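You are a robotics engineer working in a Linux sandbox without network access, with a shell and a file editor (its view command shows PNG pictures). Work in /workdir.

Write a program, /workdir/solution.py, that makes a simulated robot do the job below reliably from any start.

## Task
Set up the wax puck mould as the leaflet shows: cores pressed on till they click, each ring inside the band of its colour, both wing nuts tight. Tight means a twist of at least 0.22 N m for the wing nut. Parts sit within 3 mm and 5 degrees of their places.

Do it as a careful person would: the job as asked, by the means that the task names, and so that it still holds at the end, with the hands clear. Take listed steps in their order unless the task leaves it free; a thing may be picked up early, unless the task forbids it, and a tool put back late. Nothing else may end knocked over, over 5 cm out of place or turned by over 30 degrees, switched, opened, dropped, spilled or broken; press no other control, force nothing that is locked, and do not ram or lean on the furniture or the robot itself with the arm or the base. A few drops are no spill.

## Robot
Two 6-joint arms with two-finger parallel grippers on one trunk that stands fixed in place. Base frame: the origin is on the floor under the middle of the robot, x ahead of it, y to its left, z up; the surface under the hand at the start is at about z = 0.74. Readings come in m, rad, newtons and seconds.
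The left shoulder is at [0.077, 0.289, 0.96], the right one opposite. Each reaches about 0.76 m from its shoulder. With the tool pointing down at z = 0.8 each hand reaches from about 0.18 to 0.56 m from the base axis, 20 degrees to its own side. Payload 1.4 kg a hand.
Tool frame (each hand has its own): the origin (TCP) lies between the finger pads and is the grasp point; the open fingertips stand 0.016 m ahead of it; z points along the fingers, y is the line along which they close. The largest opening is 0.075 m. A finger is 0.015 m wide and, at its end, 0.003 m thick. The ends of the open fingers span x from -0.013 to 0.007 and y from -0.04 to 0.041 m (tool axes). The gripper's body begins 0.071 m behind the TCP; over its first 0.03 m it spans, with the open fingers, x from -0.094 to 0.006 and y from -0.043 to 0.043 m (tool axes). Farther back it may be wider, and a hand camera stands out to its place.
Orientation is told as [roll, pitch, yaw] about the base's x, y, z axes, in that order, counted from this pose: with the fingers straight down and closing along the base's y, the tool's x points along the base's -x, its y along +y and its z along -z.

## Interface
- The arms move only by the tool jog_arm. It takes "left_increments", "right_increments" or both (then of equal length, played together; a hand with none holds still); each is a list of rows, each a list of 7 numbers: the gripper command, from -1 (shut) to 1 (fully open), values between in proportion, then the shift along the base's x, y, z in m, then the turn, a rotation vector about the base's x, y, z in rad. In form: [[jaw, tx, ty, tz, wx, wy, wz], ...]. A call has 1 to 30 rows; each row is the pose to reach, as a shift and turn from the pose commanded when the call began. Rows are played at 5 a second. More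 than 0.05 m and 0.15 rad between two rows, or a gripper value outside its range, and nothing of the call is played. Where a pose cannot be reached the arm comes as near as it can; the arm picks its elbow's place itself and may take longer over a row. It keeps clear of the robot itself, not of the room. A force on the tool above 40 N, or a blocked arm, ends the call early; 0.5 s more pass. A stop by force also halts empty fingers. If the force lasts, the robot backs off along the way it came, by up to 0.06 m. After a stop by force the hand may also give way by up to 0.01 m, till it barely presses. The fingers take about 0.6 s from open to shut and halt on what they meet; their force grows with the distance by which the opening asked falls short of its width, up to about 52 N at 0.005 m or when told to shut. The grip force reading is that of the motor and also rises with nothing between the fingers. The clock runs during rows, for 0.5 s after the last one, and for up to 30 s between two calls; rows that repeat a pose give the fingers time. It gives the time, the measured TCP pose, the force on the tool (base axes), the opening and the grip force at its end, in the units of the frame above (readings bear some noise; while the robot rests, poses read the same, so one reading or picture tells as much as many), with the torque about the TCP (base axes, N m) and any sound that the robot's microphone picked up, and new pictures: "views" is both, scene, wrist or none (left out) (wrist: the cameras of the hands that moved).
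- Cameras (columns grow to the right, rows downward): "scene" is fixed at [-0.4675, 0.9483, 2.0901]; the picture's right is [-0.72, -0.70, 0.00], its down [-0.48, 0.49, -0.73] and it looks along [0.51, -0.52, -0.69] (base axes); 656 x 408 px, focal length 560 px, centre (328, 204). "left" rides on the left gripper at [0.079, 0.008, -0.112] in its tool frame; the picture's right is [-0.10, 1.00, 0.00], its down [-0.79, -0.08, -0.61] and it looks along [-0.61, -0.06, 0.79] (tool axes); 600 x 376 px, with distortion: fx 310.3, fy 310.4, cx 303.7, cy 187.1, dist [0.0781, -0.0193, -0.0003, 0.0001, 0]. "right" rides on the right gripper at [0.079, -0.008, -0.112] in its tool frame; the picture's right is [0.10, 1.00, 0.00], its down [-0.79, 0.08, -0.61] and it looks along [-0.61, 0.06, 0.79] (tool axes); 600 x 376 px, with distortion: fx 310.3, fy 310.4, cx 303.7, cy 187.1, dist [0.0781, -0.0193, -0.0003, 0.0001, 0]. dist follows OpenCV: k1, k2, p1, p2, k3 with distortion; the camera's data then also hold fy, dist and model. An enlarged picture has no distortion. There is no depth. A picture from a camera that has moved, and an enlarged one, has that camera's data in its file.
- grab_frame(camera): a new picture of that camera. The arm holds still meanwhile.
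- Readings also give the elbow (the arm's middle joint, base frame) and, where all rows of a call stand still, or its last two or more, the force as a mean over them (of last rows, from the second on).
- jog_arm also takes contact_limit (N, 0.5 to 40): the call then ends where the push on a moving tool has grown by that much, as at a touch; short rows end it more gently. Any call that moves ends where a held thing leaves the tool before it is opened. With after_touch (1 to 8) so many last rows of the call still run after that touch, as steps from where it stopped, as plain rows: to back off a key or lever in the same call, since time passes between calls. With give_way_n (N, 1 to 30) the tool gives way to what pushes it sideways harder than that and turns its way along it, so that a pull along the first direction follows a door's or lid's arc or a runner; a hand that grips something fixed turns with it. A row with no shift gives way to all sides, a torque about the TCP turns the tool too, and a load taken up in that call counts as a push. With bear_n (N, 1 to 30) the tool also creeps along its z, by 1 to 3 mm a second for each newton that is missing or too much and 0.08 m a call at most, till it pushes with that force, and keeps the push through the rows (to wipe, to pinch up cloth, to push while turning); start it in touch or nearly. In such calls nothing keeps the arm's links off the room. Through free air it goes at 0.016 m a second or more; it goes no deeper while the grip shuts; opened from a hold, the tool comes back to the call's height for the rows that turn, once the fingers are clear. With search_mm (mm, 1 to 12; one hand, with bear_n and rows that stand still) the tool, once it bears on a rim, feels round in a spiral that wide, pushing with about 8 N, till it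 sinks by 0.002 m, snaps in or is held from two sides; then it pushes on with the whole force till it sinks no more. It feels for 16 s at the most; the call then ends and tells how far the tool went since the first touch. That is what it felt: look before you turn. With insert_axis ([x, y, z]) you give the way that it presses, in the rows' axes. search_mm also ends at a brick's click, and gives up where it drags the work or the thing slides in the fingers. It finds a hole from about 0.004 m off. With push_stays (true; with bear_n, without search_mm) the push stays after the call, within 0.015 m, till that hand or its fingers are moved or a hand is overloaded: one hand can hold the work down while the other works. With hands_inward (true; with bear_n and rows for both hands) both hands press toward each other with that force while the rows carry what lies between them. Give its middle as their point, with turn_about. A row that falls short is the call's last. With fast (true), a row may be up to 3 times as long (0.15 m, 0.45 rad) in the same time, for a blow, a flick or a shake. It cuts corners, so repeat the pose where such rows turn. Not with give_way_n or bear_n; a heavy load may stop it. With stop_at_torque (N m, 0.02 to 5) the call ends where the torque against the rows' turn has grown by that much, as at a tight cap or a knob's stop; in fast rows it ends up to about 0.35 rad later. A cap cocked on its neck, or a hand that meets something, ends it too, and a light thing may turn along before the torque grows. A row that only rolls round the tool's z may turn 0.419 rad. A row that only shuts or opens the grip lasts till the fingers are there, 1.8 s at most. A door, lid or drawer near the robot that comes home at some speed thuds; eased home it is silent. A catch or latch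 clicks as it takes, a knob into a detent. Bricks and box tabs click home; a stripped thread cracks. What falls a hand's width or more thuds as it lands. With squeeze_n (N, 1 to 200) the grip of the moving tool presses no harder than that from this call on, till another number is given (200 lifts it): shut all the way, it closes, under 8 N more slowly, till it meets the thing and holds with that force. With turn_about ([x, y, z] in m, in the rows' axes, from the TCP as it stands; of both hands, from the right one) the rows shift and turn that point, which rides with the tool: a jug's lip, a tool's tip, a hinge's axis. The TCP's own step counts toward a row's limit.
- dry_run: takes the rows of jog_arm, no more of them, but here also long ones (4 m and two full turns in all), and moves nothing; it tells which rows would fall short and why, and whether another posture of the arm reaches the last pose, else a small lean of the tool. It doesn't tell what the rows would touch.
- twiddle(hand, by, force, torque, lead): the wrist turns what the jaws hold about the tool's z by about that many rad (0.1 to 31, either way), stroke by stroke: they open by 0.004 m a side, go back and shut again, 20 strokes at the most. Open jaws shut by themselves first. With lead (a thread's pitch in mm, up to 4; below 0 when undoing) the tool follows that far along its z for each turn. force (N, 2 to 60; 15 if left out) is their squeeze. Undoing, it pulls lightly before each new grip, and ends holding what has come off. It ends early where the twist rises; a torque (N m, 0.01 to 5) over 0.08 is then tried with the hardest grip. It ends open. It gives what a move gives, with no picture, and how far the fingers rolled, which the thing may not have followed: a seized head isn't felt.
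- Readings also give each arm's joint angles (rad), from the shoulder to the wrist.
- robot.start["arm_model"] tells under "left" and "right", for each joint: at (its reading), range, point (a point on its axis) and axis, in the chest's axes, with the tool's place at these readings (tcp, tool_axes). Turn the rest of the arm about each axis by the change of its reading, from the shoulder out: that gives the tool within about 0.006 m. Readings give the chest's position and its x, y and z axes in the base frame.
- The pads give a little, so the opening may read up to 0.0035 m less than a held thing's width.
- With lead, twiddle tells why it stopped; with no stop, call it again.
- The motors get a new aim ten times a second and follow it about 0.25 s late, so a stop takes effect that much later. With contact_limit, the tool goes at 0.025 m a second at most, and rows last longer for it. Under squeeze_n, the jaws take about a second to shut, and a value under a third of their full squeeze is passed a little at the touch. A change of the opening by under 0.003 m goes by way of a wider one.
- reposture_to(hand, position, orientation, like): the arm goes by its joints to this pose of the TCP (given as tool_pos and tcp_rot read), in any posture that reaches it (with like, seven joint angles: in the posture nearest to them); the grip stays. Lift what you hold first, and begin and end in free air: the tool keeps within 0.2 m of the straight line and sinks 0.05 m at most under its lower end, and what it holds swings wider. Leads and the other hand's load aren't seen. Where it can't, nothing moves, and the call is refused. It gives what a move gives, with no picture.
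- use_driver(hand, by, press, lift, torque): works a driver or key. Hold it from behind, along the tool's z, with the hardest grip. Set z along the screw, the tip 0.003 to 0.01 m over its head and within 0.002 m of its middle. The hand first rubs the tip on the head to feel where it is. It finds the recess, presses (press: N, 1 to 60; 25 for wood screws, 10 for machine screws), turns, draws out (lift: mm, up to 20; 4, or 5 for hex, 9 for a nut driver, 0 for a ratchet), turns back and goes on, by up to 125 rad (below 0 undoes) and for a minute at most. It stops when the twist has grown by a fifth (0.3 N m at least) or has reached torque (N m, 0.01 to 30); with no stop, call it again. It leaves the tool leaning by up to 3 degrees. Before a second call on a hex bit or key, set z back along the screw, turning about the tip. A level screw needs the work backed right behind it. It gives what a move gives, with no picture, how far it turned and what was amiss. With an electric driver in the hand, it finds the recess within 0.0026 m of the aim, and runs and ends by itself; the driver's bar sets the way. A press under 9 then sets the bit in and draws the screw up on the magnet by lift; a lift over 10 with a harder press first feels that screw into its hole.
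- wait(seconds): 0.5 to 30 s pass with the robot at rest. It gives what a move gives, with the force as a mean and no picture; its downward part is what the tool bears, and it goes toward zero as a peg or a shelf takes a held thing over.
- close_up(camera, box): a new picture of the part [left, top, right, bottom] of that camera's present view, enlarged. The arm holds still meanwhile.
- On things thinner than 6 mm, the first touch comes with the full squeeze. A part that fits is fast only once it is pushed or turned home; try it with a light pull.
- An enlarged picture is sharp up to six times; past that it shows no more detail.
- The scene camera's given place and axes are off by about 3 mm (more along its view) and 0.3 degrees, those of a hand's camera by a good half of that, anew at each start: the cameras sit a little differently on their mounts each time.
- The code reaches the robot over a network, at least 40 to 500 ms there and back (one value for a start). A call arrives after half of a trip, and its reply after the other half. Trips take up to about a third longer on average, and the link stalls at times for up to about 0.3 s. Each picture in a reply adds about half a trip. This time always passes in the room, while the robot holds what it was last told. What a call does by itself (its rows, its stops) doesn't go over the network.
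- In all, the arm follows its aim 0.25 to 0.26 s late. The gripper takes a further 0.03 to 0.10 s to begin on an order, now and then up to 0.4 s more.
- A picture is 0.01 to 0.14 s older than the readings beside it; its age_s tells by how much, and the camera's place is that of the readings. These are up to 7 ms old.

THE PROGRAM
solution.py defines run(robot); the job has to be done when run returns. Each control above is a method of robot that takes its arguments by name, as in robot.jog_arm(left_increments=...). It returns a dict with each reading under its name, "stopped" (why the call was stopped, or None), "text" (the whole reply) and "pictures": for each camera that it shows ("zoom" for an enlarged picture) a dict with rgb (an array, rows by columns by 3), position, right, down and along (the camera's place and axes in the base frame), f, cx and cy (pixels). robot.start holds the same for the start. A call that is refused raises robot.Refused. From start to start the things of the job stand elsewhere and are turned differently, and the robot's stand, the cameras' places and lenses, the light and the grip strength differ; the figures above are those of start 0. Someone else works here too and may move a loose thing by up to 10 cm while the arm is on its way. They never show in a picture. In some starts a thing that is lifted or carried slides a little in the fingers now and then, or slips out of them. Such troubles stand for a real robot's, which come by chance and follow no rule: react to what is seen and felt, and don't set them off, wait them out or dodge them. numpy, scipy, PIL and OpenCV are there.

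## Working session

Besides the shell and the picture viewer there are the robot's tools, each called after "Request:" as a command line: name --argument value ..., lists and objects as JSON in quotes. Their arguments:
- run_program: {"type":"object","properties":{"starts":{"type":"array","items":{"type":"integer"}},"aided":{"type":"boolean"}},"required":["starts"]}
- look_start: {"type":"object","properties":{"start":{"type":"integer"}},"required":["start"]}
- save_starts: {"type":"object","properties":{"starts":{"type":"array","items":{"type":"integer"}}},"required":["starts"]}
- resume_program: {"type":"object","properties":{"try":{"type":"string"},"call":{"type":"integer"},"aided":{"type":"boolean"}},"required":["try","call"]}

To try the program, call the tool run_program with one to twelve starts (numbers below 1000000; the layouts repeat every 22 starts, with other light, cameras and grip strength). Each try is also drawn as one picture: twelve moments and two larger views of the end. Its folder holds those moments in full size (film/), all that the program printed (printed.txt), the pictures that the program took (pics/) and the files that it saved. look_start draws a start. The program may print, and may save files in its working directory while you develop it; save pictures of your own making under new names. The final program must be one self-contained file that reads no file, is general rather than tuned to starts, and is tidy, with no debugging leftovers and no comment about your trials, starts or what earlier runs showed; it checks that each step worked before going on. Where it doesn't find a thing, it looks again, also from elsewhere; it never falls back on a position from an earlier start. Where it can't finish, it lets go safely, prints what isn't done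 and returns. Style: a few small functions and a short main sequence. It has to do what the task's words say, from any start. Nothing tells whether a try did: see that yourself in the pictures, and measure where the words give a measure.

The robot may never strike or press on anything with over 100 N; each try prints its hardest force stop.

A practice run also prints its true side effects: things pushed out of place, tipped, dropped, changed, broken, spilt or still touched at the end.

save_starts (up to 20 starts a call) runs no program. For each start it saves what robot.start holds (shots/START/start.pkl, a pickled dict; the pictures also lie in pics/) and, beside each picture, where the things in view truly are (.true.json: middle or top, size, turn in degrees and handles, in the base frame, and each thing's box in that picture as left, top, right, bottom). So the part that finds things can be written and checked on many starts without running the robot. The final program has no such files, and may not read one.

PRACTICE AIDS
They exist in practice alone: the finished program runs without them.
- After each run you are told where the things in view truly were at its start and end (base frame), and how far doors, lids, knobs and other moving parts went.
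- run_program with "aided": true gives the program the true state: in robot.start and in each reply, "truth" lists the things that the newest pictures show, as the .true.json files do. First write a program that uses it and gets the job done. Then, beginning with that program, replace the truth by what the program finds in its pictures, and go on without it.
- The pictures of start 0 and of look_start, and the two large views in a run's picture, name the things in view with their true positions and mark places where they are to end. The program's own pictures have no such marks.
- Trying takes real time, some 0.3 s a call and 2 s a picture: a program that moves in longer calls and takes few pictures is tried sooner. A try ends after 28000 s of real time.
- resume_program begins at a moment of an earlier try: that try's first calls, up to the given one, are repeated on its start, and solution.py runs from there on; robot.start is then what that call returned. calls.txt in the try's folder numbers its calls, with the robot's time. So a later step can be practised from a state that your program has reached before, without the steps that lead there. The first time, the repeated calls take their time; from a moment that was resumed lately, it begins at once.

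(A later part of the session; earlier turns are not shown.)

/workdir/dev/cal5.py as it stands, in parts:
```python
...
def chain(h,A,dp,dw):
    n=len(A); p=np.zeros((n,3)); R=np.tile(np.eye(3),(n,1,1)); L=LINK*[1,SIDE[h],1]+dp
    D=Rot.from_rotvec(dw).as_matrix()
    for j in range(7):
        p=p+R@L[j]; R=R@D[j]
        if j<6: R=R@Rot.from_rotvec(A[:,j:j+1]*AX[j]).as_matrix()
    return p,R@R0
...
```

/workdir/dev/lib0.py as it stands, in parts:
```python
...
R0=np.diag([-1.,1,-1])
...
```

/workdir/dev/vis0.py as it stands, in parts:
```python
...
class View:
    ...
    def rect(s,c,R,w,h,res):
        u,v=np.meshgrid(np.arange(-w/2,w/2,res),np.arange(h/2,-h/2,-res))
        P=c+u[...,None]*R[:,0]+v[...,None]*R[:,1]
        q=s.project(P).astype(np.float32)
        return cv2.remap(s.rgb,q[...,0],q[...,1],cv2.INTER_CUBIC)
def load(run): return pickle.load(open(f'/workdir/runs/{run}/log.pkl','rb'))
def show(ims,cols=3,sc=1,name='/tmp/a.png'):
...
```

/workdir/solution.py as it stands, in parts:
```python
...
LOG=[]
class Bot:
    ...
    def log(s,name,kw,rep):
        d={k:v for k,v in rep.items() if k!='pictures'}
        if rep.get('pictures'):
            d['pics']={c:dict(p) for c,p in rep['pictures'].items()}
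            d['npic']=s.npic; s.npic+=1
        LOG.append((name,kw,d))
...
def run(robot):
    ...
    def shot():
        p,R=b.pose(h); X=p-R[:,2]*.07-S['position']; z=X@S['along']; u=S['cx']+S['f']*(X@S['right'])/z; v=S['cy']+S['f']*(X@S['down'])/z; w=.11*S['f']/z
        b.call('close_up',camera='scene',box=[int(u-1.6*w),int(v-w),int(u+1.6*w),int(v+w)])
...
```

View /tmp/a.png

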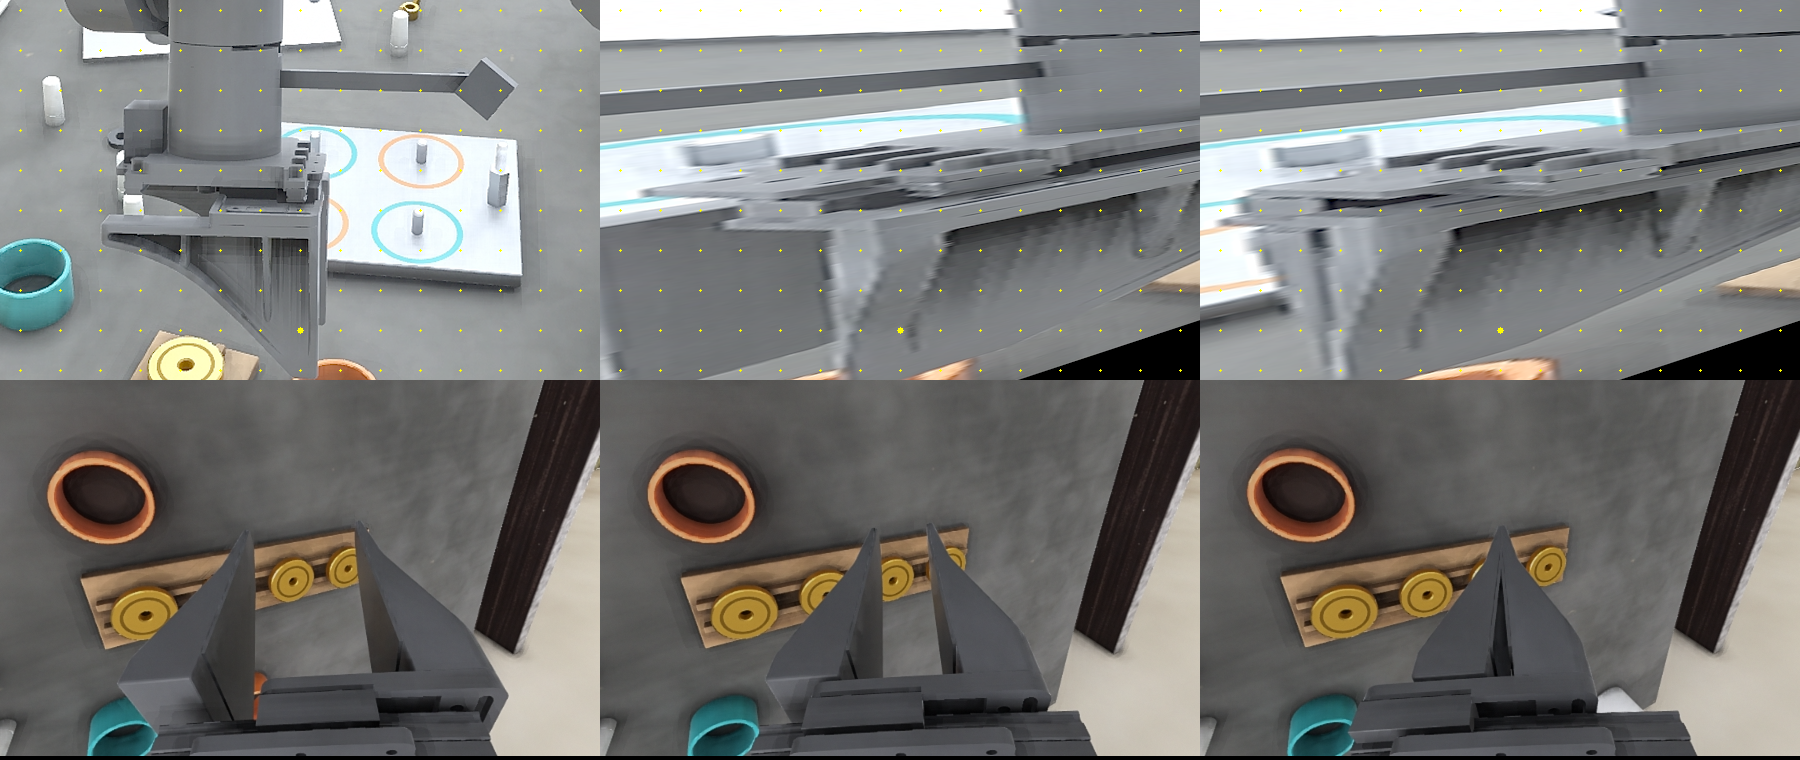

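```bash
cd /workdir/dev; python3 - <<'EOF'
from cal1 import *
L=load('009_start7'); h='left'; ims=[]
for n,k,d in L[1:]:
    if h+'_tool_pos' in d: p=np.array(d[h+'_tool_pos']);R=Rot.from_euler('xyz',d[h+'_tcp_rot']).as_matrix()@R0; g=d['left_finger_gap']
    if 'zoom' in d.get('pics',{}):
        v=View(d['pics']['zoom']); break
def grid(im):
    im=(255*(im/255.)**.6).astype(np.uint8)
    for x in range(-4,3):
        for z in range(-3,5): cv2.circle(im,(250+x*50,250-z*50),1 if x or z else 3,(255,255,0),-1)
    return im
ims.append(grid(v.rect(p-R[:,2]*.01-R[:,0]*.01+R[:,1]*.04,np.c_[R[:,0],-R[:,2],R[:,1]],.08,.08,.0002)))
# wrist camera, mean of all views
for run in('005_start21','005_start3'):
  ALL=pickle.load(open('/tmp/cal.pkl','rb'))
  W=[v for v in ALL[run] if v.h=='left']; v=W[0]; v.rgb=np.mean([w.rgb for w in W],0).astype(np.float32); v.p=v.mp; v.R=v.mR
  ims.append(grid(np.clip((v.rect(np.array([-.01,-.0375,-.01]),np.c_[[1,0,0],[0,0,-1],[0,1,0]],.08,.08,.0002)-30)*2,0,255)))
show(ims,3)
def ray(s,u,w):
    v=View(pickle.load(open(f'/workdir/shots/{s}/start.pkl','rb'))['pictures']['scene']); d=v.R@np.r_[(np.array([u,w])-v.c)/v.f,1]; return v.p,d/np.linalg.norm(d)
def tri(rs):
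    A=sum(np.eye(3)-np.outer(d,d) for p,d in rs); return np.linalg.solve(A,sum((np.eye(3)-np.outer(d,d))@p for p,d in rs))
print(tri([ray(1,1071-656,279),ray(2,1705-1312,302),ray(17,1790-1312,686-408),ray(0,293,345)]), tri([ray(1,1068-656,298),ray(2,1703-1312,318),ray(17,1784-1312,711-408),ray(0,294,358)]))
EOF
```

```text
[0.158  0.4289 0.8447] [0.1567 0.4305 0.7889]
```

View /tmp/a.png

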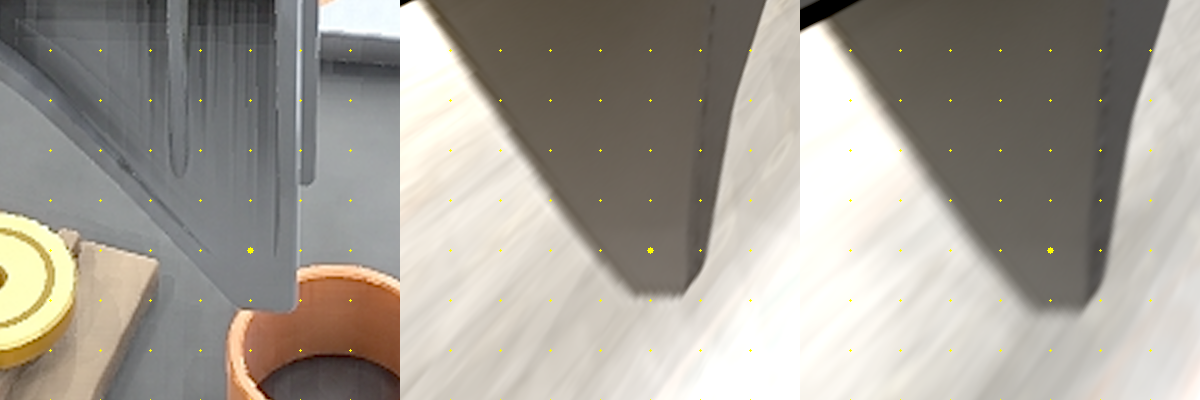

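```bash
mkdir -p /workdir/src; cd /workdir/src; cat > a_geo.py <<'EOF'
"""Sets up the wax puck mould: discs, cores, rings, clamp plate, washers, wing nuts."""
import itertools

import cv2
import numpy as np
from scipy.ndimage import gaussian_filter1d
from scipy.optimize import least_squares
from scipy.spatial.transform import Rotation

MM = 0.001
TABLE = 0.74
X, Y, Z = np.eye(3)
inv, norm = np.linalg.inv, np.linalg.norm


class Failed(Exception):
    """A step did not work."""


# ---------------------------------------------------------------- poses (4 x 4, stackable)

def shift(v):
    v = np.asarray(v, float)
    pose = np.tile(np.eye(4), v.shape[:-1] + (1, 1))
    pose[..., :3, 3] = v
    return pose


def turn(axis, angle=1.0):
    v = np.asarray(angle, float)[..., None] * axis
    pose = shift(0 * v)
    pose[..., :3, :3] = Rotation.from_rotvec(v.reshape(-1, 3)).as_matrix().reshape(v.shape + (3,))
    return pose


def place_of(pose):
    return pose[..., :3, 3]


def yaw_of(pose):
    return np.arctan2(-pose[..., 0, 1], pose[..., 1, 1])


def tilt_of(pose):
    return np.arccos(np.clip(pose[..., 2, 2], -1, 1))


def carried(pose, points):
    return points @ pose[..., :3, :3].swapaxes(-1, -2) + pose[..., None, :3, 3]


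def nudged(pose, step):
    """The pose shifted by step[:3] and turned about its own origin by step[3:]."""
    return shift(place_of(pose) + step[..., :3]) @ turn(step[..., 3:]) @ shift(-place_of(pose)) @ pose


def step_between(start, end):
    spin = Rotation.from_matrix(end[..., :3, :3] @ start[..., :3, :3].swapaxes(-1, -2))
    return np.concatenate([place_of(end) - place_of(start), spin.as_rotvec()], -1)


def wrapped(angle, period=2 * np.pi):
    return (angle + period / 2) % period - period / 2


def grid(*axes):
    return np.stack(np.meshgrid(*axes, indexing="ij"), -1).reshape(-1, len(axes))


def spread(half, step):
    return np.arange(-int(half / step), int(half / step) + 1) * step


# ---------------------------------------------------------------- the arms' geometry

AXES = np.array([Z, Y, Y, Y, X, Z])
LINKS = np.array([[.02, 0, 0], [0, 0, .264], [.245, 0, .06], [0, 0, -.074], [0, 0, 0], [-.044, 0, -.1663]])
DOWN = turn(Y, np.pi)
STIFFNESS = np.array([80, 80, 80, 10, 10, 10])


def shoulder(side):
    return np.array([.06, .3 * side, .96])


def tool_pose(side, joints):
    pose = shift(shoulder(side))
    for k in range(6):
        pose = pose @ turn(AXES[k], joints[..., k]) @ shift(LINKS[k])
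    return pose @ DOWN


def joints_for(side, pose):
    """The joint angles for a tool pose, and how much farther the wrist could still stretch."""
    flange = shift(-shoulder(side)) @ pose @ DOWN @ shift(-LINKS[5])
    wrist = place_of(flange)
    swing = np.arctan2(wrist[..., 1], wrist[..., 0])
    m = turn(Z, -swing) @ flange
    pitch = np.arctan2(m[..., 0, 2], m[..., 2, 2])
    out = norm(wrist[..., :2], axis=-1) - LINKS[0, 0] - LINKS[3, 2] * np.sin(pitch)
    up = wrist[..., 2] - LINKS[3, 2] * np.cos(pitch)
    upper, fore, span = norm(LINKS[1]), norm(LINKS[2]), np.hypot(out, up)
    bend = np.arccos(np.clip((span ** 2 - upper ** 2 - fore ** 2) / (2 * upper * fore), -1, 1))
    lift = np.arctan2(out, up) - np.arctan2(fore * np.sin(bend), upper + fore * np.cos(bend))
    elbow = bend - np.arctan2(LINKS[2, 0], LINKS[2, 2])
    return np.stack([swing, lift, elbow, pitch - lift - elbow, -np.arcsin(np.clip(m[..., 1, 2], -1, 1)),
                     np.arctan2(m[..., 1, 0], m[..., 1, 1])], -1), upper + fore - span


# How far off the readings may be: arm mount, joint zeros, sag under gravity, camera mount.
ERROR_SIZES = np.r_[[.008] * 3, .02, .02, .002, [.03] * 6, [.08] * 3, [.002] * 3, [.003] * 3]


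def true_tool_pose(side, joints, error):
    pitches = np.cumsum(joints[..., 1:4], -1)
    levers = np.sin(pitches + [0, 1.33, 0]) * [.42, .25, -.07]
    true = joints + error[6:12]
    true[..., 1:4] += error[12:15] * np.cumsum(levers[..., ::-1], -1)[..., ::-1]
    mount = shift(shoulder(side))
    return nudged(mount, error[:6]) @ inv(mount) @ tool_pose(side, true)


def hand_frame(yaw, lean):
    """The tool's axes when it faces along yaw, fingertips leaning ahead, and closes level."""
    return turn(Z, yaw) @ turn(Y, -np.asarray(lean)) @ DOWN

EOF
cat > b_view.py <<'EOF'

# ---------------------------------------------------------------- seeing

class View:
    """A picture with its lens and the camera's pose."""

    def __init__(self, picture):
        self.rgb = picture["rgb"].astype(np.float32)
        self.focal = np.array([picture["f"], picture.get("fy", picture["f"])])
        self.centre = np.array([picture["cx"], picture["cy"]]) - 0.5
        self.lens = picture.get("dist", [0] * 5)
        axes = np.array([picture["right"], picture["down"], picture["along"]]).T
        self.pose = shift(picture["position"]) @ turn(Rotation.from_matrix(axes).as_rotvec())
        self.size = np.array(self.rgb.shape[1::-1])

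    def pixels(self, points):
        local = (points - place_of(self.pose)) @ self.pose[:3, :3]
        flat = np.clip(local[..., :2] / np.maximum(local[..., 2:], 1e-4), -9, 9)
        r2 = np.minimum((flat ** 2).sum(-1, keepdims=True), 2)
        k1, k2, p1, p2, k3 = self.lens
        slant = np.array([p2, p1])
        bent = flat * (1 + r2 * (k1 + r2 * (k2 + r2 * k3)) + 2 * (flat @ slant)[..., None]) + r2 * slant
        return bent * self.focal + self.centre

    def pixel_size(self, point):
        return max((point - place_of(self.pose)) @ self.pose[:3, 2], .02) / self.focal[0]


def sample(image, pixels, outside=np.nan):
    flat = pixels.reshape(-1, 2).astype(np.float32)
    block = np.resize(flat, (len(flat) // 1024 + 1, 1024, 2))
    values = cv2.remap(image, block, None, cv2.INTER_LINEAR, borderValue=(outside,) * 4)
    return values.reshape((-1,) + image.shape[2:])[:len(flat)].reshape(pixels.shape[:-1] + image.shape[2:])


# An outline has a row for each edge point: place, direction, and the change of colour across it (0 if unknown).

def circle(radius, height, count=40, at=(0, 0), inward=(0, 0, 0)):
    angle = np.linspace(0, 2 * np.pi, count, endpoint=False)
    out = np.c_[np.cos(angle), np.sin(angle), 0 * angle]
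    return np.c_[out * radius + [*at, height], np.cross(Z, out), np.tile(inward, (count, 1))]


def line(start, end, count, leftward=(0, 0, 0)):
    along = np.subtract(end, start)
    points = start + along * (np.arange(count)[:, None] + .5) / count
    return np.c_[points, np.tile(along / norm(along), (count, 1)), np.tile(leftward, (count, 1))]


def drawn(view, pose, outline):
    """Where an outline falls in the picture, and the normals to it there."""
    at = view.pixels(carried(pose, outline[:, :3]))
    along = view.pixels(carried(pose, outline[:, :3] + 1e-4 * outline[:, 3:6])) - at
    return at, along[..., ::-1] * [1, -1] / (norm(along, axis=-1, keepdims=True) + 1e-12)


def edge_strength(slope, colour):
    known = norm(colour, axis=-1)
    signed = np.maximum((slope * colour).sum(-1), 0) / np.maximum(known, 1e-6)
    return np.nan_to_num(np.where(known > 0, signed, norm(slope, axis=-1)))


def edge_scores(view, poses, outline, blur, contrast=12):
    """For each pose, how much of the outline lies on edges of the picture, from 0 to 1."""
    soft = cv2.GaussianBlur(view.rgb, (0, 0), blur)
    at, normal = drawn(view, poses, outline)
    across, down = (sample(cv2.Sobel(soft, -1, *d) * (2.5 * blur / 8), at, 0) for d in ((1, 0), (0, 1)))
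    strength = edge_strength(across * normal[..., :1] + down * normal[..., 1:], outline[:, 6:])
    askew = norm(across * normal[..., 1:] - down * normal[..., :1], axis=-1)
    strength = np.maximum(strength - askew, 0)
    return (strength / (strength + contrast)).mean(-1)


def nearest_edges(view, pose, outline, reach):
    """For each point of the outline, the distance (pixels) to the likeliest edge and that edge's weight."""
    at, normal = drawn(view, pose, outline)
    offsets = spread(reach + 4, .5)
    profile = sample(view.rgb, at[:, None] + offsets[:, None] * normal[:, None])
    strength = edge_strength(gaussian_filter1d(profile, 2, axis=1, order=1) * 7, outline[:, None, 6:])
    before, middle, after = strength[:, 4:-6], strength[:, 5:-5], strength[:, 6:-4]
    weight = (middle > before) * (middle >= after) * (before * after > 0) * middle ** 2 / (middle ** 2 + 15 ** 2)
    best = np.arange(len(at)), (weight * middle ** .3 * np.exp(-(offsets[5:-5] / reach) ** 2)).argmax(1)
    fine = (after - before)[best] / np.maximum((2 * middle - before - after)[best], 1e-6) / 4
    return offsets[5:-5][best[1]] + np.clip(fine, -1, 1), weight[best]


def fit_pose(view, pose, outline, doubt, reach, expected=None):
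    """Pulls an outline onto the picture's edges: the pose, the share that lies on edges, the information matrix."""
    expected = pose if expected is None else expected
    prior = np.diag(1 / np.square(doubt))
    for reach in np.geomspace(max(reach / view.pixel_size(place_of(pose)), 2), 1.5, 6):
        offsets, weight = nearest_edges(view, pose, outline, reach)
        at, normal = drawn(view, pose, outline)
        slopes = ((drawn(view, nudged(pose, 1e-5 * np.eye(6)), outline)[0] - at) * normal).sum(-1).T / 1e-5
        step, drift = np.zeros(6), step_between(expected, pose)
        for scale in np.geomspace(reach, reach / 3, 5):
            trust = weight / (1 + ((offsets - slopes @ step) / scale) ** 2) ** 2 / scale ** 2
            information = slopes.T @ (slopes * trust[:, None])
            step = np.linalg.solve(information + prior, slopes.T @ (trust * offsets) - prior @ drift)
        pose = nudged(pose, step)
    return pose, np.mean((abs(offsets - slopes @ step) < 1) * (weight > .2)), information

EOF
cat > c_base.py <<'EOF'

# ---------------------------------------------------------------- the mould base; its origin is the middle of its top

BASE_TOP = TABLE + .0145
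BANDS = {(.041, .04): "orange", (-.041, -.04): "orange", (.041, -.04): "teal", (-.041, .04): "teal"}
TINTS = {"orange": np.array([1, -.1, -.9]), "teal": np.array([-1, .5, .5])}
STUDS = [(.1, 0), (-.1, 0)]
BAND_EDGES = np.vstack([circle(radius, 0, 48, at, sign * TINTS[colour])
                        for at, colour in BANDS.items() for radius, sign in ((.0283, -1), (.0330, 1))])


def find_bands(view, pose, reach):
    """The base's pose, from its coloured bands, when it lies within reach of the given pose."""
    step = 2 * MM
    poses = shift(grid(spread(reach, step), spread(reach, step), [0])) @ pose
    blur = max(step / view.pixel_size(place_of(pose)) / 2, 1)
    pose = poses[edge_scores(view, poses, BAND_EDGES[::3], blur).argmax()]
    return fit_pose(view, pose, BAND_EDGES, [.02] * 3 + [.05] * 3, 8 * MM)

EOF
cat > d_arm.py <<'EOF'

# ---------------------------------------------------------------- one arm

class Arm:
    """Moves one arm to true poses, by a model of how its readings are off."""

    def __init__(self, robot, name):
        self.robot, self.name, self.side = robot, name, 1 if name == "left" else -1
        self.reply = robot.start
        self.error = np.zeros(len(ERROR_SIZES))
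        self.mount = inv(self.reading) @ View(robot.start["pictures"][name]).pose
        self.opening = .075

    def read(self, what):
        return np.array(self.reply[f"{self.name}_{what}"])

    @property
    def reading(self):
        spin = Rotation.from_euler("xyz", self.read("tcp_rot")).as_rotvec()
        return shift(self.read("tool_pos")) @ turn(spin) @ DOWN

    @property
    def joints(self):
        return joints_for(self.side, self.reading)[0]

    @property
    def pose(self):
        return true_tool_pose(self.side, self.joints, self.error)

    def camera_pose(self, joints, error):
        return true_tool_pose(self.side, joints, error) @ nudged(self.mount, error[15:])

    def joints_to(self, pose):
        aim = pose
        for _ in range(4):
            joints, slack = joints_for(self.side, aim)
            aim = pose @ inv(true_tool_pose(self.side, joints, self.error)) @ tool_pose(self.side, joints)
        return joints, slack

    def play(self, poses, start=None, **options):
        """Plays a list of poses in the readings' frame; a stop ends it."""
        start = self.reading if start is None else start
        jaw = float(np.clip(self.opening / .0375 - 1, -1, 1))
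        for k in range(0, len(poses), 30):
            rows = [[jaw, *row] for row in step_between(start, poses[k:k + 30]).tolist()]
            self.reply = self.robot.jog_arm(**{f"{self.name}_increments": rows}, **options)
            start = poses[k:k + 30][-1]
            if self.reply["stopped"]:
                break

    def go(self, pose, pace=.03, **options):
        start, end = self.joints, self.joints_to(pose)[0]
        path = tool_pose(self.side, np.linspace(start, end, 11))
        steps = step_between(path[:-1], path[1:]) * 10
        count = int(max(norm(steps[:, :3], axis=1).max() / pace, norm(steps[:, 3:], axis=1).max() / .13)) + 1
        self.play(tool_pose(self.side, np.linspace(start, end, count + 1)[1:]), **options)

    def settle(self, pose, tolerance=.5 * MM, pace=.02, tries=6):
        for _ in range(tries):
            miss = step_between(self.pose, pose)
            if norm(miss[:2]) < tolerance and abs(miss[2]) < 2 * tolerance and norm(miss[3:]) < .015:
                break
            self.go(pose, pace)

    def grip(self, opening, squeeze=200):
        self.opening = opening
        self.play(np.array([self.reading] * 2), squeeze_n=squeeze)
        return float(self.read("finger_gap"))

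    def look(self, point=None, radius=None):
        """A picture from the hand's camera, enlarged around a point if one is given."""
        pose = self.camera_pose(self.joints, self.error)
        if point is None:
            view = View(self.robot.grab_frame(camera=self.name)["pictures"][self.name])
        else:
            whole = View(self.robot.start["pictures"][self.name])
            whole.pose = pose
            view = enlarged(self.robot, self.name, whole, point, radius)
        view.pose = pose
        return view


def enlarged(robot, camera, whole, point, radius):
    half = np.clip(radius / whole.pixel_size(point) / whole.size[1], 1 / 12, 1 / 2) * whole.size
    middle = np.clip(whole.pixels(point), half, whole.size - half)
    box = [int(round(v)) for v in (*(middle - half), *(middle + half))]
    return View(robot.close_up(camera=camera, box=box)["pictures"]["zoom"])

EOF
cat > z_dev.py <<'EOF'

# ---- development only
import pickle, time
np.set_printoptions(precision=4,suppress=True,linewidth=200)
class Logged:
    def __init__(s,robot):
        s._r=robot; s.start=robot.start; s.Refused=robot.Refused; s.LOG=[]; s._log('start',{},robot.start); s.truth=robot.start.get('truth')
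    def _log(s,name,kw,rep):
        d={k:v for k,v in rep.items() if k!='pictures'}
        if rep.get('pictures'): d['pics']={c:{**p,'rgb':cv2.imencode('.png',p['rgb'],[cv2.IMWRITE_PNG_COMPRESSION,1])[1]} for c,p in rep['pictures'].items()}
        if rep.get('truth'): s.truth=rep['truth']
        s.LOG.append((name,kw,d))
    def note(s,**kw): s.LOG[-1][2].setdefault('note',{}).update(kw)
    def save(s): pickle.dump(s.LOG,open('log.pkl','wb'))
    def __getattr__(s,name):
        def f(**kw):
            rep=getattr(s._r,name)(**kw); s._log(name,kw,rep)
            if rep.get('stopped'): print('  #%d stopped:'%(len(s.LOG)-1),rep['stopped'])
            for k in rep:
                if 'sound' in k or 'heard' in k: print('  #%d'%(len(s.LOG)-1),k,rep[k])
            return rep
        return f
_look=Arm.look
def _look2(self,*a,**k):
    v=_look(self,*a,**k); self.robot.note(pose=v.pose.copy(),tool=self.pose,arm=self.name,joints=self.joints,error=self.error.copy(),args=a); return v
Arm.look=_look2
EOF
cat > ../dev/x_common.py <<'EOF'
def reachable(arm,pose,margin=.008):
    j,slack=arm.joints_to(pose)
    return (slack>margin)&(j[...,3]<-.08)&(abs(j[...,5])<2.0)&(abs(j[...,4])<1.45)&(j[...,2]<1.4)
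def azimuth(arm,p): d=p-shoulder(arm.side); return np.arctan2(d[1],d[0])
def park(arm): arm.go(shift([.25,.5*arm.side,.96])@hand_frame(.5*arm.side,0),.045)
def truths(robot,n): return [t for t in robot.truth if t['name']==n]
def calibrate(arm,base):
    obs=[]; c=place_of(base); az=azimuth(arm,c)
    for yaw,lean,d in[(-1.2,0,.22),(-.6,.4,.33),(0,-.15,.3),(0,.55,.22),(.6,.1,.2),(1.2,.3,.3)]:
        for k in range(20):
            R=hand_frame(az+yaw*.95**k,lean+.03*k); T=shift(c)@R@shift(-np.array([.079,0,-.112])-d*np.array([-.36,0,.933]))
            T[2,3]=max(T[2,3],.85)
            if reachable(arm,T): break
        arm.go(T,.04); v=arm.look(); P,share,info=find_bands(v,base,.03)
        if share>.3: obs.append((arm.joints,inv(v.pose)@P,np.linalg.cholesky(inv(inv(info)+np.diag(np.square([.0005]*3+[.001]*3))))))
        J,S,W=map(np.array,zip(*obs))
        def res(u): return np.r_[(step_between(base,arm.camera_pose(J,u*ERROR_SIZES)@S)[:,None]@W).ravel(),u]
        r=least_squares(res,arm.error/ERROR_SIZES); arm.error=r.x*ERROR_SIZES
        print('cal',round(share,2),step_between(base,P)*1000,round(r.cost,1))
    print(arm.error*1000)
EOF
cat > ../dev/e6.py <<'EOF'
def run(robot):
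    robot=Logged(robot)
    try: go(robot)
    finally: robot.save()
def go(robot):
    L,R=Arm(robot,'left'),Arm(robot,'right')
    t=truths(robot,'mould base')[0]; T0=robot.truth
    base=shift([*t['centre'][:2],BASE_TOP])@turn(Z,np.radians(t['yaw']))
    park(L);park(R)
    S=View(robot.start['pictures']['scene']); v=enlarged(robot,'scene',S,place_of(base),.1); P,share,_=find_bands(v,base,.02); print(share,step_between(base,P)*1000)
    def study(arm,p,rad,leans):
        p=np.array([*p[:2],p[2]])
        for dy,lean in leans:
            T=shift(p)@hand_frame(azimuth(arm,p)+dy,lean)@shift([.012,0,-.06])
            if not reachable(arm,T): print('unreach'); continue
            up=T.copy(); up[2,3]=.87; arm.go(up,.045); arm.go(T); arm.look(p,rad); arm.go(up,.045)
    calibrate(L,base)
    study(L,[.386,.239,.765],.032,[(0,-.3),(0,.5)])
    study(L,[.531,.162,.76],.04,[(0,.25),(0,.6)])
    park(L)
    calibrate(R,base)
    study(R,[.298,-.116,.75],.02,[(0,-.35),(-.6,.6),(1,.6),(.2,.3)])
    study(R,[.278,-.258,.745],.02,[(0,-.2),(0,.5)])
    study(R,[.402,-.479,.765],.028,[(0,-.2),(0,.6)])
    study(R,[.632,-.297,.765],.03,[(0,.5)]); R.look()
    park(R)
    pickle.dump((L.error,R.error,L.mount,R.mount,base,robot.start),open('cal.pkl','wb'))
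EOF
cat > ../dev/mk.sh <<'EOF'
cd /workdir; cat src/[a-y]_*.py src/z_dev.py dev/x_common.py dev/$1.py > solution.py
EOF
sh ../dev/mk.sh e6; cd ..; python3 - <<'EOF'
exec(open('solution.py').read())
a=np.array([[.3,.5,-.2,-.6,.2,.4]]*2); print(joints_for(1,tool_pose(1,a)))
L=pickle.load(open('runs/005_start21/log.pkl','rb'))
base=shift([.458,-.043,BASE_TOP])@turn(Z,-np.pi/2)
for n,k,d in L[4:8]:
    t=time.time(); v=View(list(d['pics'].values())[0]); P,s,i=find_bands(v,base,.03); print(s,step_between(base,P)*1000,np.sqrt(np.diag(inv(i)))*1000,time.time()-t)
EOF
```

```text
(array([[ 0.3,  0.5, -0.2, -0.6,  0.2,  0.4],
       [ 0.3,  0.5, -0.2, -0.6,  0.2,  0.4]]), array([0.0803, 0.0803]))
0.9427083333333334 [  1.6594  -6.317   -7.504  -12.0221  27.827    0.8457] [0.2112 0.1165 0.2409 2.0185 1.9089 1.1304] 0.04750657081604004
0.8333333333333334 [ 0.7157 -4.5415 -2.3413 -8.9071 34.332   2.0918] [0.0778 0.046  0.1609 1.9094 1.8749 0.7717] 0.04753422737121582
0.9166666666666666 [  2.9986  -6.7923  -3.453  -13.7383  28.575    0.7536] [0.1058 0.0368 0.1357 1.4134 1.441  0.7952] 0.04557943344116211
0.8333333333333334 [ -3.4137  -1.5526  -2.0991 -10.3827  36.4262   1.6872] [0.0511 0.101  0.1403 1.5005 1.4809 0.8415] 0.046317100524902344
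```

Request:
run_program --starts '[21]' --aided true

```text
start 21: the program ran to its end; ended at 105 s after 82 calls; force stops 0; side effects: none; picture: runs/010_start21/film.png
truly, at the start (base frame, m): mould base middle [0.458, -0.043, 0.773], turned -90.0 degrees; stamp disc middle [0.334, 0.361, 0.762], turned -67.0 degrees; mould ring middle [0.622, 0.09, 0.755], turned 97.0 degrees; stamp disc middle [0.36, 0.3, 0.762], turned -67.0 degrees; mould ring middle [0.644, 0.243, 0.755], turned 49.0 degrees; stamp disc middle [0.386, 0.239, 0.762], turned -67.0 degrees; mould ring middle [0.545, 0.261, 0.755], turned 28.0 degrees; stamp disc middle [0.412, 0.179, 0.762], turned -67.0 degrees; mould ring middle [0.531, 0.162, 0.755], turned -17.0 degrees; clamp plate middle [0.632, -0.297, 0.756], turned -86.0 degrees; thick washer middle [0.278, -0.258, 0.742], turned -147.0 degrees; thick washer middle [0.66, -0.095, 0.742], turned -41.0 degrees; mould core middle [0.402, -0.479, 0.76], turned 59.0 degrees; mould core middle [0.581, 0.018, 0.76], turned -170.0 degrees; mould core middle [0.587, -0.118, 0.76], turned -109.0 degrees; mould core middle [0.489, -0.481, 0.76], turned -177.0 degrees
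truly, at the end (base frame, m): mould base middle [0.458, -0.043, 0.773], turned -90.0 degrees; stamp disc middle [0.334, 0.361, 0.762], turned -67.0 degrees; mould ring middle [0.622, 0.09, 0.755], turned 97.0 degrees; stamp disc middle [0.36, 0.3, 0.762], turned -67.0 degrees; mould ring middle [0.644, 0.243, 0.755], turned 49.0 degrees; stamp disc middle [0.386, 0.239, 0.762], turned -67.0 degrees; mould ring middle [0.545, 0.261, 0.755], turned 28.0 degrees; stamp disc middle [0.412, 0.179, 0.762], turned -67.0 degrees; mould ring middle [0.531, 0.162, 0.755], turned -17.0 degrees; clamp plate middle [0.632, -0.297, 0.756], turned -86.0 degrees; thick washer middle [0.278, -0.258, 0.742], turned -147.0 degrees; thick washer middle [0.66, -0.095, 0.742], turned -41.0 degrees; mould core middle [0.402, -0.479, 0.76], turned 59.0 degrees; mould core middle [0.581, 0.018, 0.76], turned -170.0 degrees; mould core middle [0.587, -0.118, 0.76], turned -109.0 degrees; mould core middle [0.489, -0.481, 0.76], turned -177.0 degrees
0.9817708333333334 [-6.0544 -1.1049 -8.4246 -2.5447  4.3403  4.553 ]
cal 0.8 [ -0.2331   2.5883   3.3437  10.0672  22.2143 -21.4431] 1.1
cal 0.99 [-0.074   0.5069 -1.6215  0.879   2.0988  2.9476] 1.7
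cal 0.91 [-1.5171 -2.5427 -0.0032  1.6428  3.5425 -3.0873] 5.9
cal 0.86 [ 2.0512 -2.4181  1.7389 -3.0539 -3.8551 -2.0987] 13.4
cal 0.75 [ 0.1737  0.3441  0.2837  0.9074  1.803  -0.3125] 13.9
cal 0.98 [-0.683   1.9689  0.8634 -0.3593  2.3881 -2.8046] 19.5
[ -8.1239   4.9732  -3.0558  15.7621 -11.0904  -0.0093  -2.0796   0.6963  -3.0276 -32.7647  -6.8749  26.7377  -0.6761  14.4415 147.1316  -1.3431   1.9538   0.367    0.8676  -1.545   -0.8259]
cal 0.88 [  0.6855  -7.1351  -1.593  -11.0337  34.2146   0.3951] 1.0
cal 1.0 [ 1.7585  0.6659 -0.4135  5.4939 -2.582   1.5248] 2.7
cal 0.92 [-2.0491  2.1804  0.0717 -0.8023  4.1309  2.5076] 5.7
cal 0.87 [ 1.3214  1.6773 -0.52    1.808   2.5402 -1.1305] 7.1
cal 0.82 [ 0.143   1.7072  0.3531 -0.463  -1.0355  3.6223] 12.4
cal 0.97 [ 1.2183 -0.7706  0.5175 -0.2413  0.1869 -0.3266] 14.3
[ -9.909    3.3353   5.3299  -9.6315  -3.4873  -0.0386  -8.6813  -3.3196  13.5454 -50.589    4.4903   5.5487   0.6926  13.0129  53.9934   4.3365   0.6102  -0.5393   0.5473   0.066   -0.3057]
```

```bash
cd /workdir/dev; cat > off.py <<'EOF'
# offline helpers: from off import *
import glob,sys
for _f in sorted(glob.glob('/workdir/src/[a-y]_*.py')): exec(compile(open(_f).read(),_f,'exec'))
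import pickle,time
from vis0 import show
np.set_printoptions(precision=2,suppress=True,linewidth=200)
def load(run):
    r=sorted(glob.glob(f'/workdir/runs/{run}*/log.pkl'))[0] if '_' not in run else f'/workdir/runs/{run}/log.pkl'
    return pickle.load(open(r,'rb'))
def view_of(d):
    p=dict(list(d['pics'].values())[0])
    if p['rgb'].ndim<3: p['rgb']=cv2.imdecode(p['rgb'],1)
    v=View(p); v.note=d.get('note',{})
    if 'pose' in v.note: v.pose=v.note['pose']
    return v
def rect(v,T,w,h,res):
    g=grid(-np.arange(-h/2,h/2,res),np.arange(-w/2,w/2,res),[0])[:,[1,0,2]]
    return sample(v.rgb,v.pixels(carried(T,g)),0).reshape(len(np.arange(-h/2,h/2,res)),-1,3).copy()
def overlay(v,pose,outline,im=None,col=(255,0,255)):
    im=v.rgb.copy() if im is None else im
    for q in v.pixels(carried(pose,outline[:,:3])): cv2.circle(im,(int(q[0]*16),int(q[1]*16)),14,col,-1,cv2.LINE_8,4)
    return im
EOF
python3 - <<'EOF'
from off import *
L=load('010')
show([view_of(d).rgb[:,100:500] for n,k,d in L if n=='close_up' and k['camera']!='scene'],5,.9)
EOF
```

```text
(no output)
```

View /tmp/a.png

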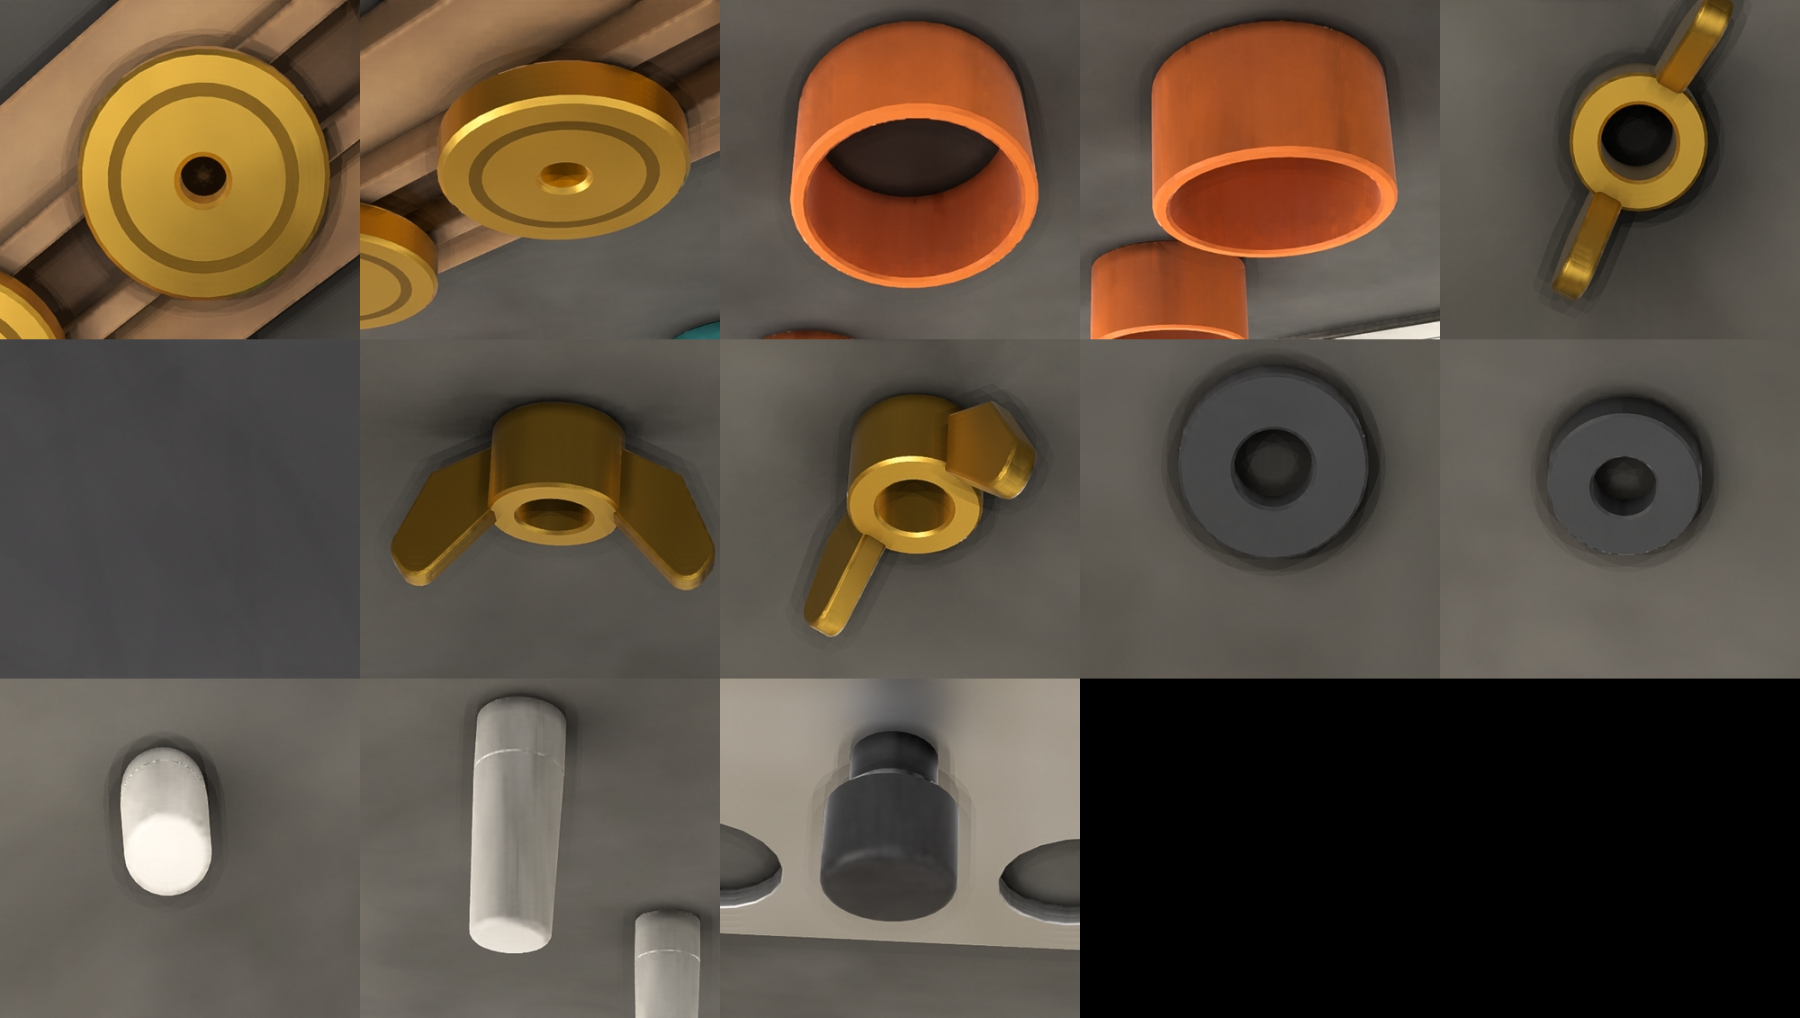

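```bash
cd /workdir/dev; cat > cal6.py <<'EOF'
from cal5 import *
for run,V in ALL.items():
  for h in('right','left'):
    W=[v for v in V if v.h==h]; A=np.array([v.a for v in W]); S=np.sign(np.diff(A,axis=0,prepend=A[:1])); LV=levers(A); v=W[0]
    Rt=np.array([v.Q@v.R@v.mR.T for v in W]); pt=np.array([v.Q@v.p+v.bc+[0,0,.003] for v in W])-Rt@v.mp
    p0,Rr=chain(h,A,np.zeros((7,3)),np.zeros((7,3)))
    for tilt in(0,.02):
      sig=np.r_[[.05]*6,0,.1,.1,.1,.1,0,[.003]*6,[.003]*3,tilt,tilt,.005]
      def res(u):
        x=u*sig; dw=np.zeros((7,3)); dw[6]=x[18:21]; dw[0]=x[21:]
        p,R=chain(h,A+x[:6]+x[6:12]*LV+x[12:18]*S,np.zeros((7,3)),dw)
        return np.r_[Rot.from_matrix(Rt@R.transpose(0,2,1)).as_rotvec().ravel()/.0005,u]
      r=least_squares(res,sig*0); x=np.degrees(r.x*sig)
      print(run,h,'ORI tilt',tilt,round(r.cost),r.fun[:90].reshape(-1,3).std(0)*.5,'j',x[:6],'sag',x[7:11],'bl',x[12:18],'cam',x[18:21],x[21:])
    for tr in(0,.01):
      sig=np.r_[[.05]*6,0,.1,.1,.1,.1,0,[.003]*6,[.002]*3,[tr+.0005]*3]
      def res(u):
        x=u*sig; dp=np.zeros((7,3)); dp[6]=x[18:21]; dp[0]=x[21:]
        p,R=chain(h,A+x[:6]+x[6:12]*LV+x[12:18]*S,dp,np.zeros((7,3)))
        return np.r_[(p-pt).ravel()/.0002,u]
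      r=least_squares(res,sig*0); x=np.degrees(r.x*sig); y=r.x*sig*1000
      print(run,h,'POS tr  ',tr,round(r.cost),r.fun[:90].reshape(-1,3).std(0)*.2,'j',x[:6],'sag',x[7:11],'bl',x[12:18],'cam',y[18:21],y[21:])
EOF
python3 cal6.py | sed 's/  */ /g'
```

```text
005_start21 right ORI tilt 0 302 [0.9 0.43 1.98] j [-0.55 -0.94 -0.94 -0.94 -0.28 0.5 ] sag [0.74 1.65 7.48 6.02] bl [-0.1 -0.01 -0. 0. -0.01 -0.03] cam [-0.05 -0.03 0. ] [ 0. 0. -0.01]
005_start21 right ORI tilt 0.02 70 [0.37 0.33 0.89] j [-0.35 -0.66 -0.65 -0.66 0.38 0.14] sag [ 0.92 0.78 8.78 19.58] bl [-0.1 -0.02 -0.01 0.01 -0.02 -0.02] cam [-0.08 -0.05 0. ] [-0.22 -1. -0. ]
005_start21 right POS tr 0 266 [0.38 0.49 0.42] j [-0.32 -0.54 -1.8 -1.22 1.16 -0.03] sag [ 1.51 8.66 -11.19 6.4 ] bl [-0.08 0. 0.01 0.03 -0.08 0.02] cam [-2.58 0.02 6.53] [-4.32 2.16 0.21]
005_start21 right POS tr 0.01 161 [0.29 0.41 0.41] j [-0.7 0.18 -1.81 -2.16 0.86 0.3 ] sag [0.38 7.37 2.99 2.48] bl [-0.08 0. 0.02 0.04 -0.08 -0.05] cam [-2.94 -0.19 3.39] [-10.74 2.84 2.67]
005_start21 left ORI tilt 0 256 [1.02 0.51 1.71] j [-0.08 -0.56 -0.56 -0.56 0.71 1.2 ] sag [ 0.42 -0.71 5.89 -2.43] bl [-0.09 -0.02 -0.02 -0.02 -0.04 -0.05] cam [-0.02 -0.2 0. ] [ 0. 0. -0.]
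005_start21 left ORI tilt 0.02 49 [0.45 0.33 0.63] j [-0.21 -0.32 -0.32 -0.32 -0.11 1.58] sag [ 0.71 -0.3 7.66 16.17] bl [-0.1 0. 0.01 -0. -0.04 -0.01] cam [-0.07 -0.21 0.01] [ 0.05 -1.39 -0. ]
005_start21 left POS tr 0 169 [0.38 0.32 0.39] j [ 0.48 -0.26 -3.03 -0.55 -2.24 -0.09] sag [ 1.56 12.05 -5.85 6.69] bl [-0.08 0.02 0.04 0.07 0.03 -0.2 ] cam [0.59 0.06 3.47] [-1.87 1.38 -0.51]
005_start21 left POS tr 0.01 137 [0.34 0.3 0.39] j [ 0.54 0.12 -2.86 -1.23 -2.13 -0.24] sag [ 0.88 10.03 2.71 -1.42] bl [-0.05 0.02 0.04 0.05 0.11 -0.17] cam [0.56 0.15 1.91] [-5.69 3.48 -1. ]
005_start3 right ORI tilt 0 174 [0.75 0.78 1.28] j [-0.27 -0.03 -0.03 -0.03 1.53 -0.33] sag [ 0.78 2.31 10.62 8.71] bl [-0.1 -0. -0. -0.01 -0.02 -0.03] cam [ 0.08 0.07 -0. ] [ 0. 0. -0.]
005_start3 right ORI tilt 0.02 94 [0.59 0.66 0.81] j [-0.18 0.06 0.06 0.06 1.88 -0.48] sag [ 1.06 2.15 12.72 16.87] bl [-0.1 -0.02 -0.02 -0.01 -0.02 -0.02] cam [ 0.09 0.05 -0. ] [-0.16 -0.51 -0. ]
005_start3 right POS tr 0 151 [0.26 0.36 0.33] j [-0.71 -0.35 0.08 0.45 2.04 -0.76] sag [0.24 1.44 9.96 0.87] bl [-0.1 -0.02 -0.02 -0.03 -0.03 0.11] cam [-0.63 0.49 3.18] [ 2.65 -3.02 -0.11]
005_start3 right POS tr 0.01 91 [0.22 0.31 0.29] j [-0.44 -0.58 -0.05 0.86 2.3 -1.03] sag [0.76 2.5 3.4 2.9 ] bl [-0.1 -0.02 -0.02 -0.02 -0.01 0.12] cam [-0.45 0.66 4.88] [ 6.04 -4.52 -1.06]
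005_start3 left ORI tilt 0 128 [0.8 0.49 1.09] j [ 0.68 -1.4 -1.4 -1.4 -0.02 3.16] sag [0.69 1.57 5.26 8.9 ] bl [-0.1 -0.01 -0.01 -0.01 -0. -0.02] cam [ 0.12 -0.09 0.01] [0. 0. 0.01]
005_start3 left ORI tilt 0.02 67 [0.49 0.47 0.73] j [ 0.54 -1.37 -1.37 -1.37 -0.61 3.54] sag [ 0.85 3. 5.97 16.63] bl [-0.1 -0.02 -0. -0. -0.02 -0.02] cam [ 0.14 -0.07 0.01] [ 0.05 -0.91 0.01]
005_start3 left POS tr 0 487 [0.45 0.58 0.64] j [ 0.56 -0.32 4.3 -1.7 -2.68 0.95] sag [ 1.14 -15.73 2.41 6.7 ] bl [-0.04 -0.02 0.01 0.05 0.15 0.09] cam [-0.37 -0.6 6.73] [-7.77 -0.02 -0.39]
005_start3 left POS tr 0.01 150 [0.29 0.38 0.39] j [ 1.28 0.52 0.83 -3.64 -2.08 0.09] sag [ 0.02 -4.64 6.2 -0.19] bl [-0.13 -0.01 0. 0. -0.08 0.31] cam [-0.37 -0.05 1.58] [-22.09 1.73 2.06]
```

```bash
cd /workdir/dev; cat > fing.py <<'EOF'
from off import *
class R_: pass
VS=[]
for s in range(22):
    r=R_(); r.start=pickle.load(open(f'/workdir/shots/{s}/start.pkl','rb'))
    for h in('left','right'):
        v=View(r.start['pictures'][h]); v.pose=Arm(r,h).mount; v.h=h; v.gap=r.start[h+'_finger_gap']; VS.append(v)
if __name__=='__main__':
  print(np.std([v.gap for v in VS]))
  ims=[]
  for sg in(1,-1):
    T=np.eye(4); T[:3,:3]=np.c_[X,-Z,Y]; T[:3,3]=[-.02,sg*.0375,-.02]
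    ims.append(np.mean([rect(v,T,.08,.08,.0002) for v in VS if v.h==('left' if sg<0 else 'right')],0))
    T=np.eye(4); T[:3,:3]=np.c_[sg*Y,-Z,X]; T[:3,3]=[.007,sg*.05,-.02]
    ims.append(np.mean([rect(v,T,.08,.08,.0002) for v in VS],0))
  for im in ims:
    im[:]=(im-30)*2
    for x in range(9):
        for z in range(9): cv2.circle(im,(x*50,z*50),1 if (x,z)!=(4,4) else 3,(255,255,0),-1)
  show(ims,4)
EOF
python3 fing.py
```

```text
0.0001371756128483877
```

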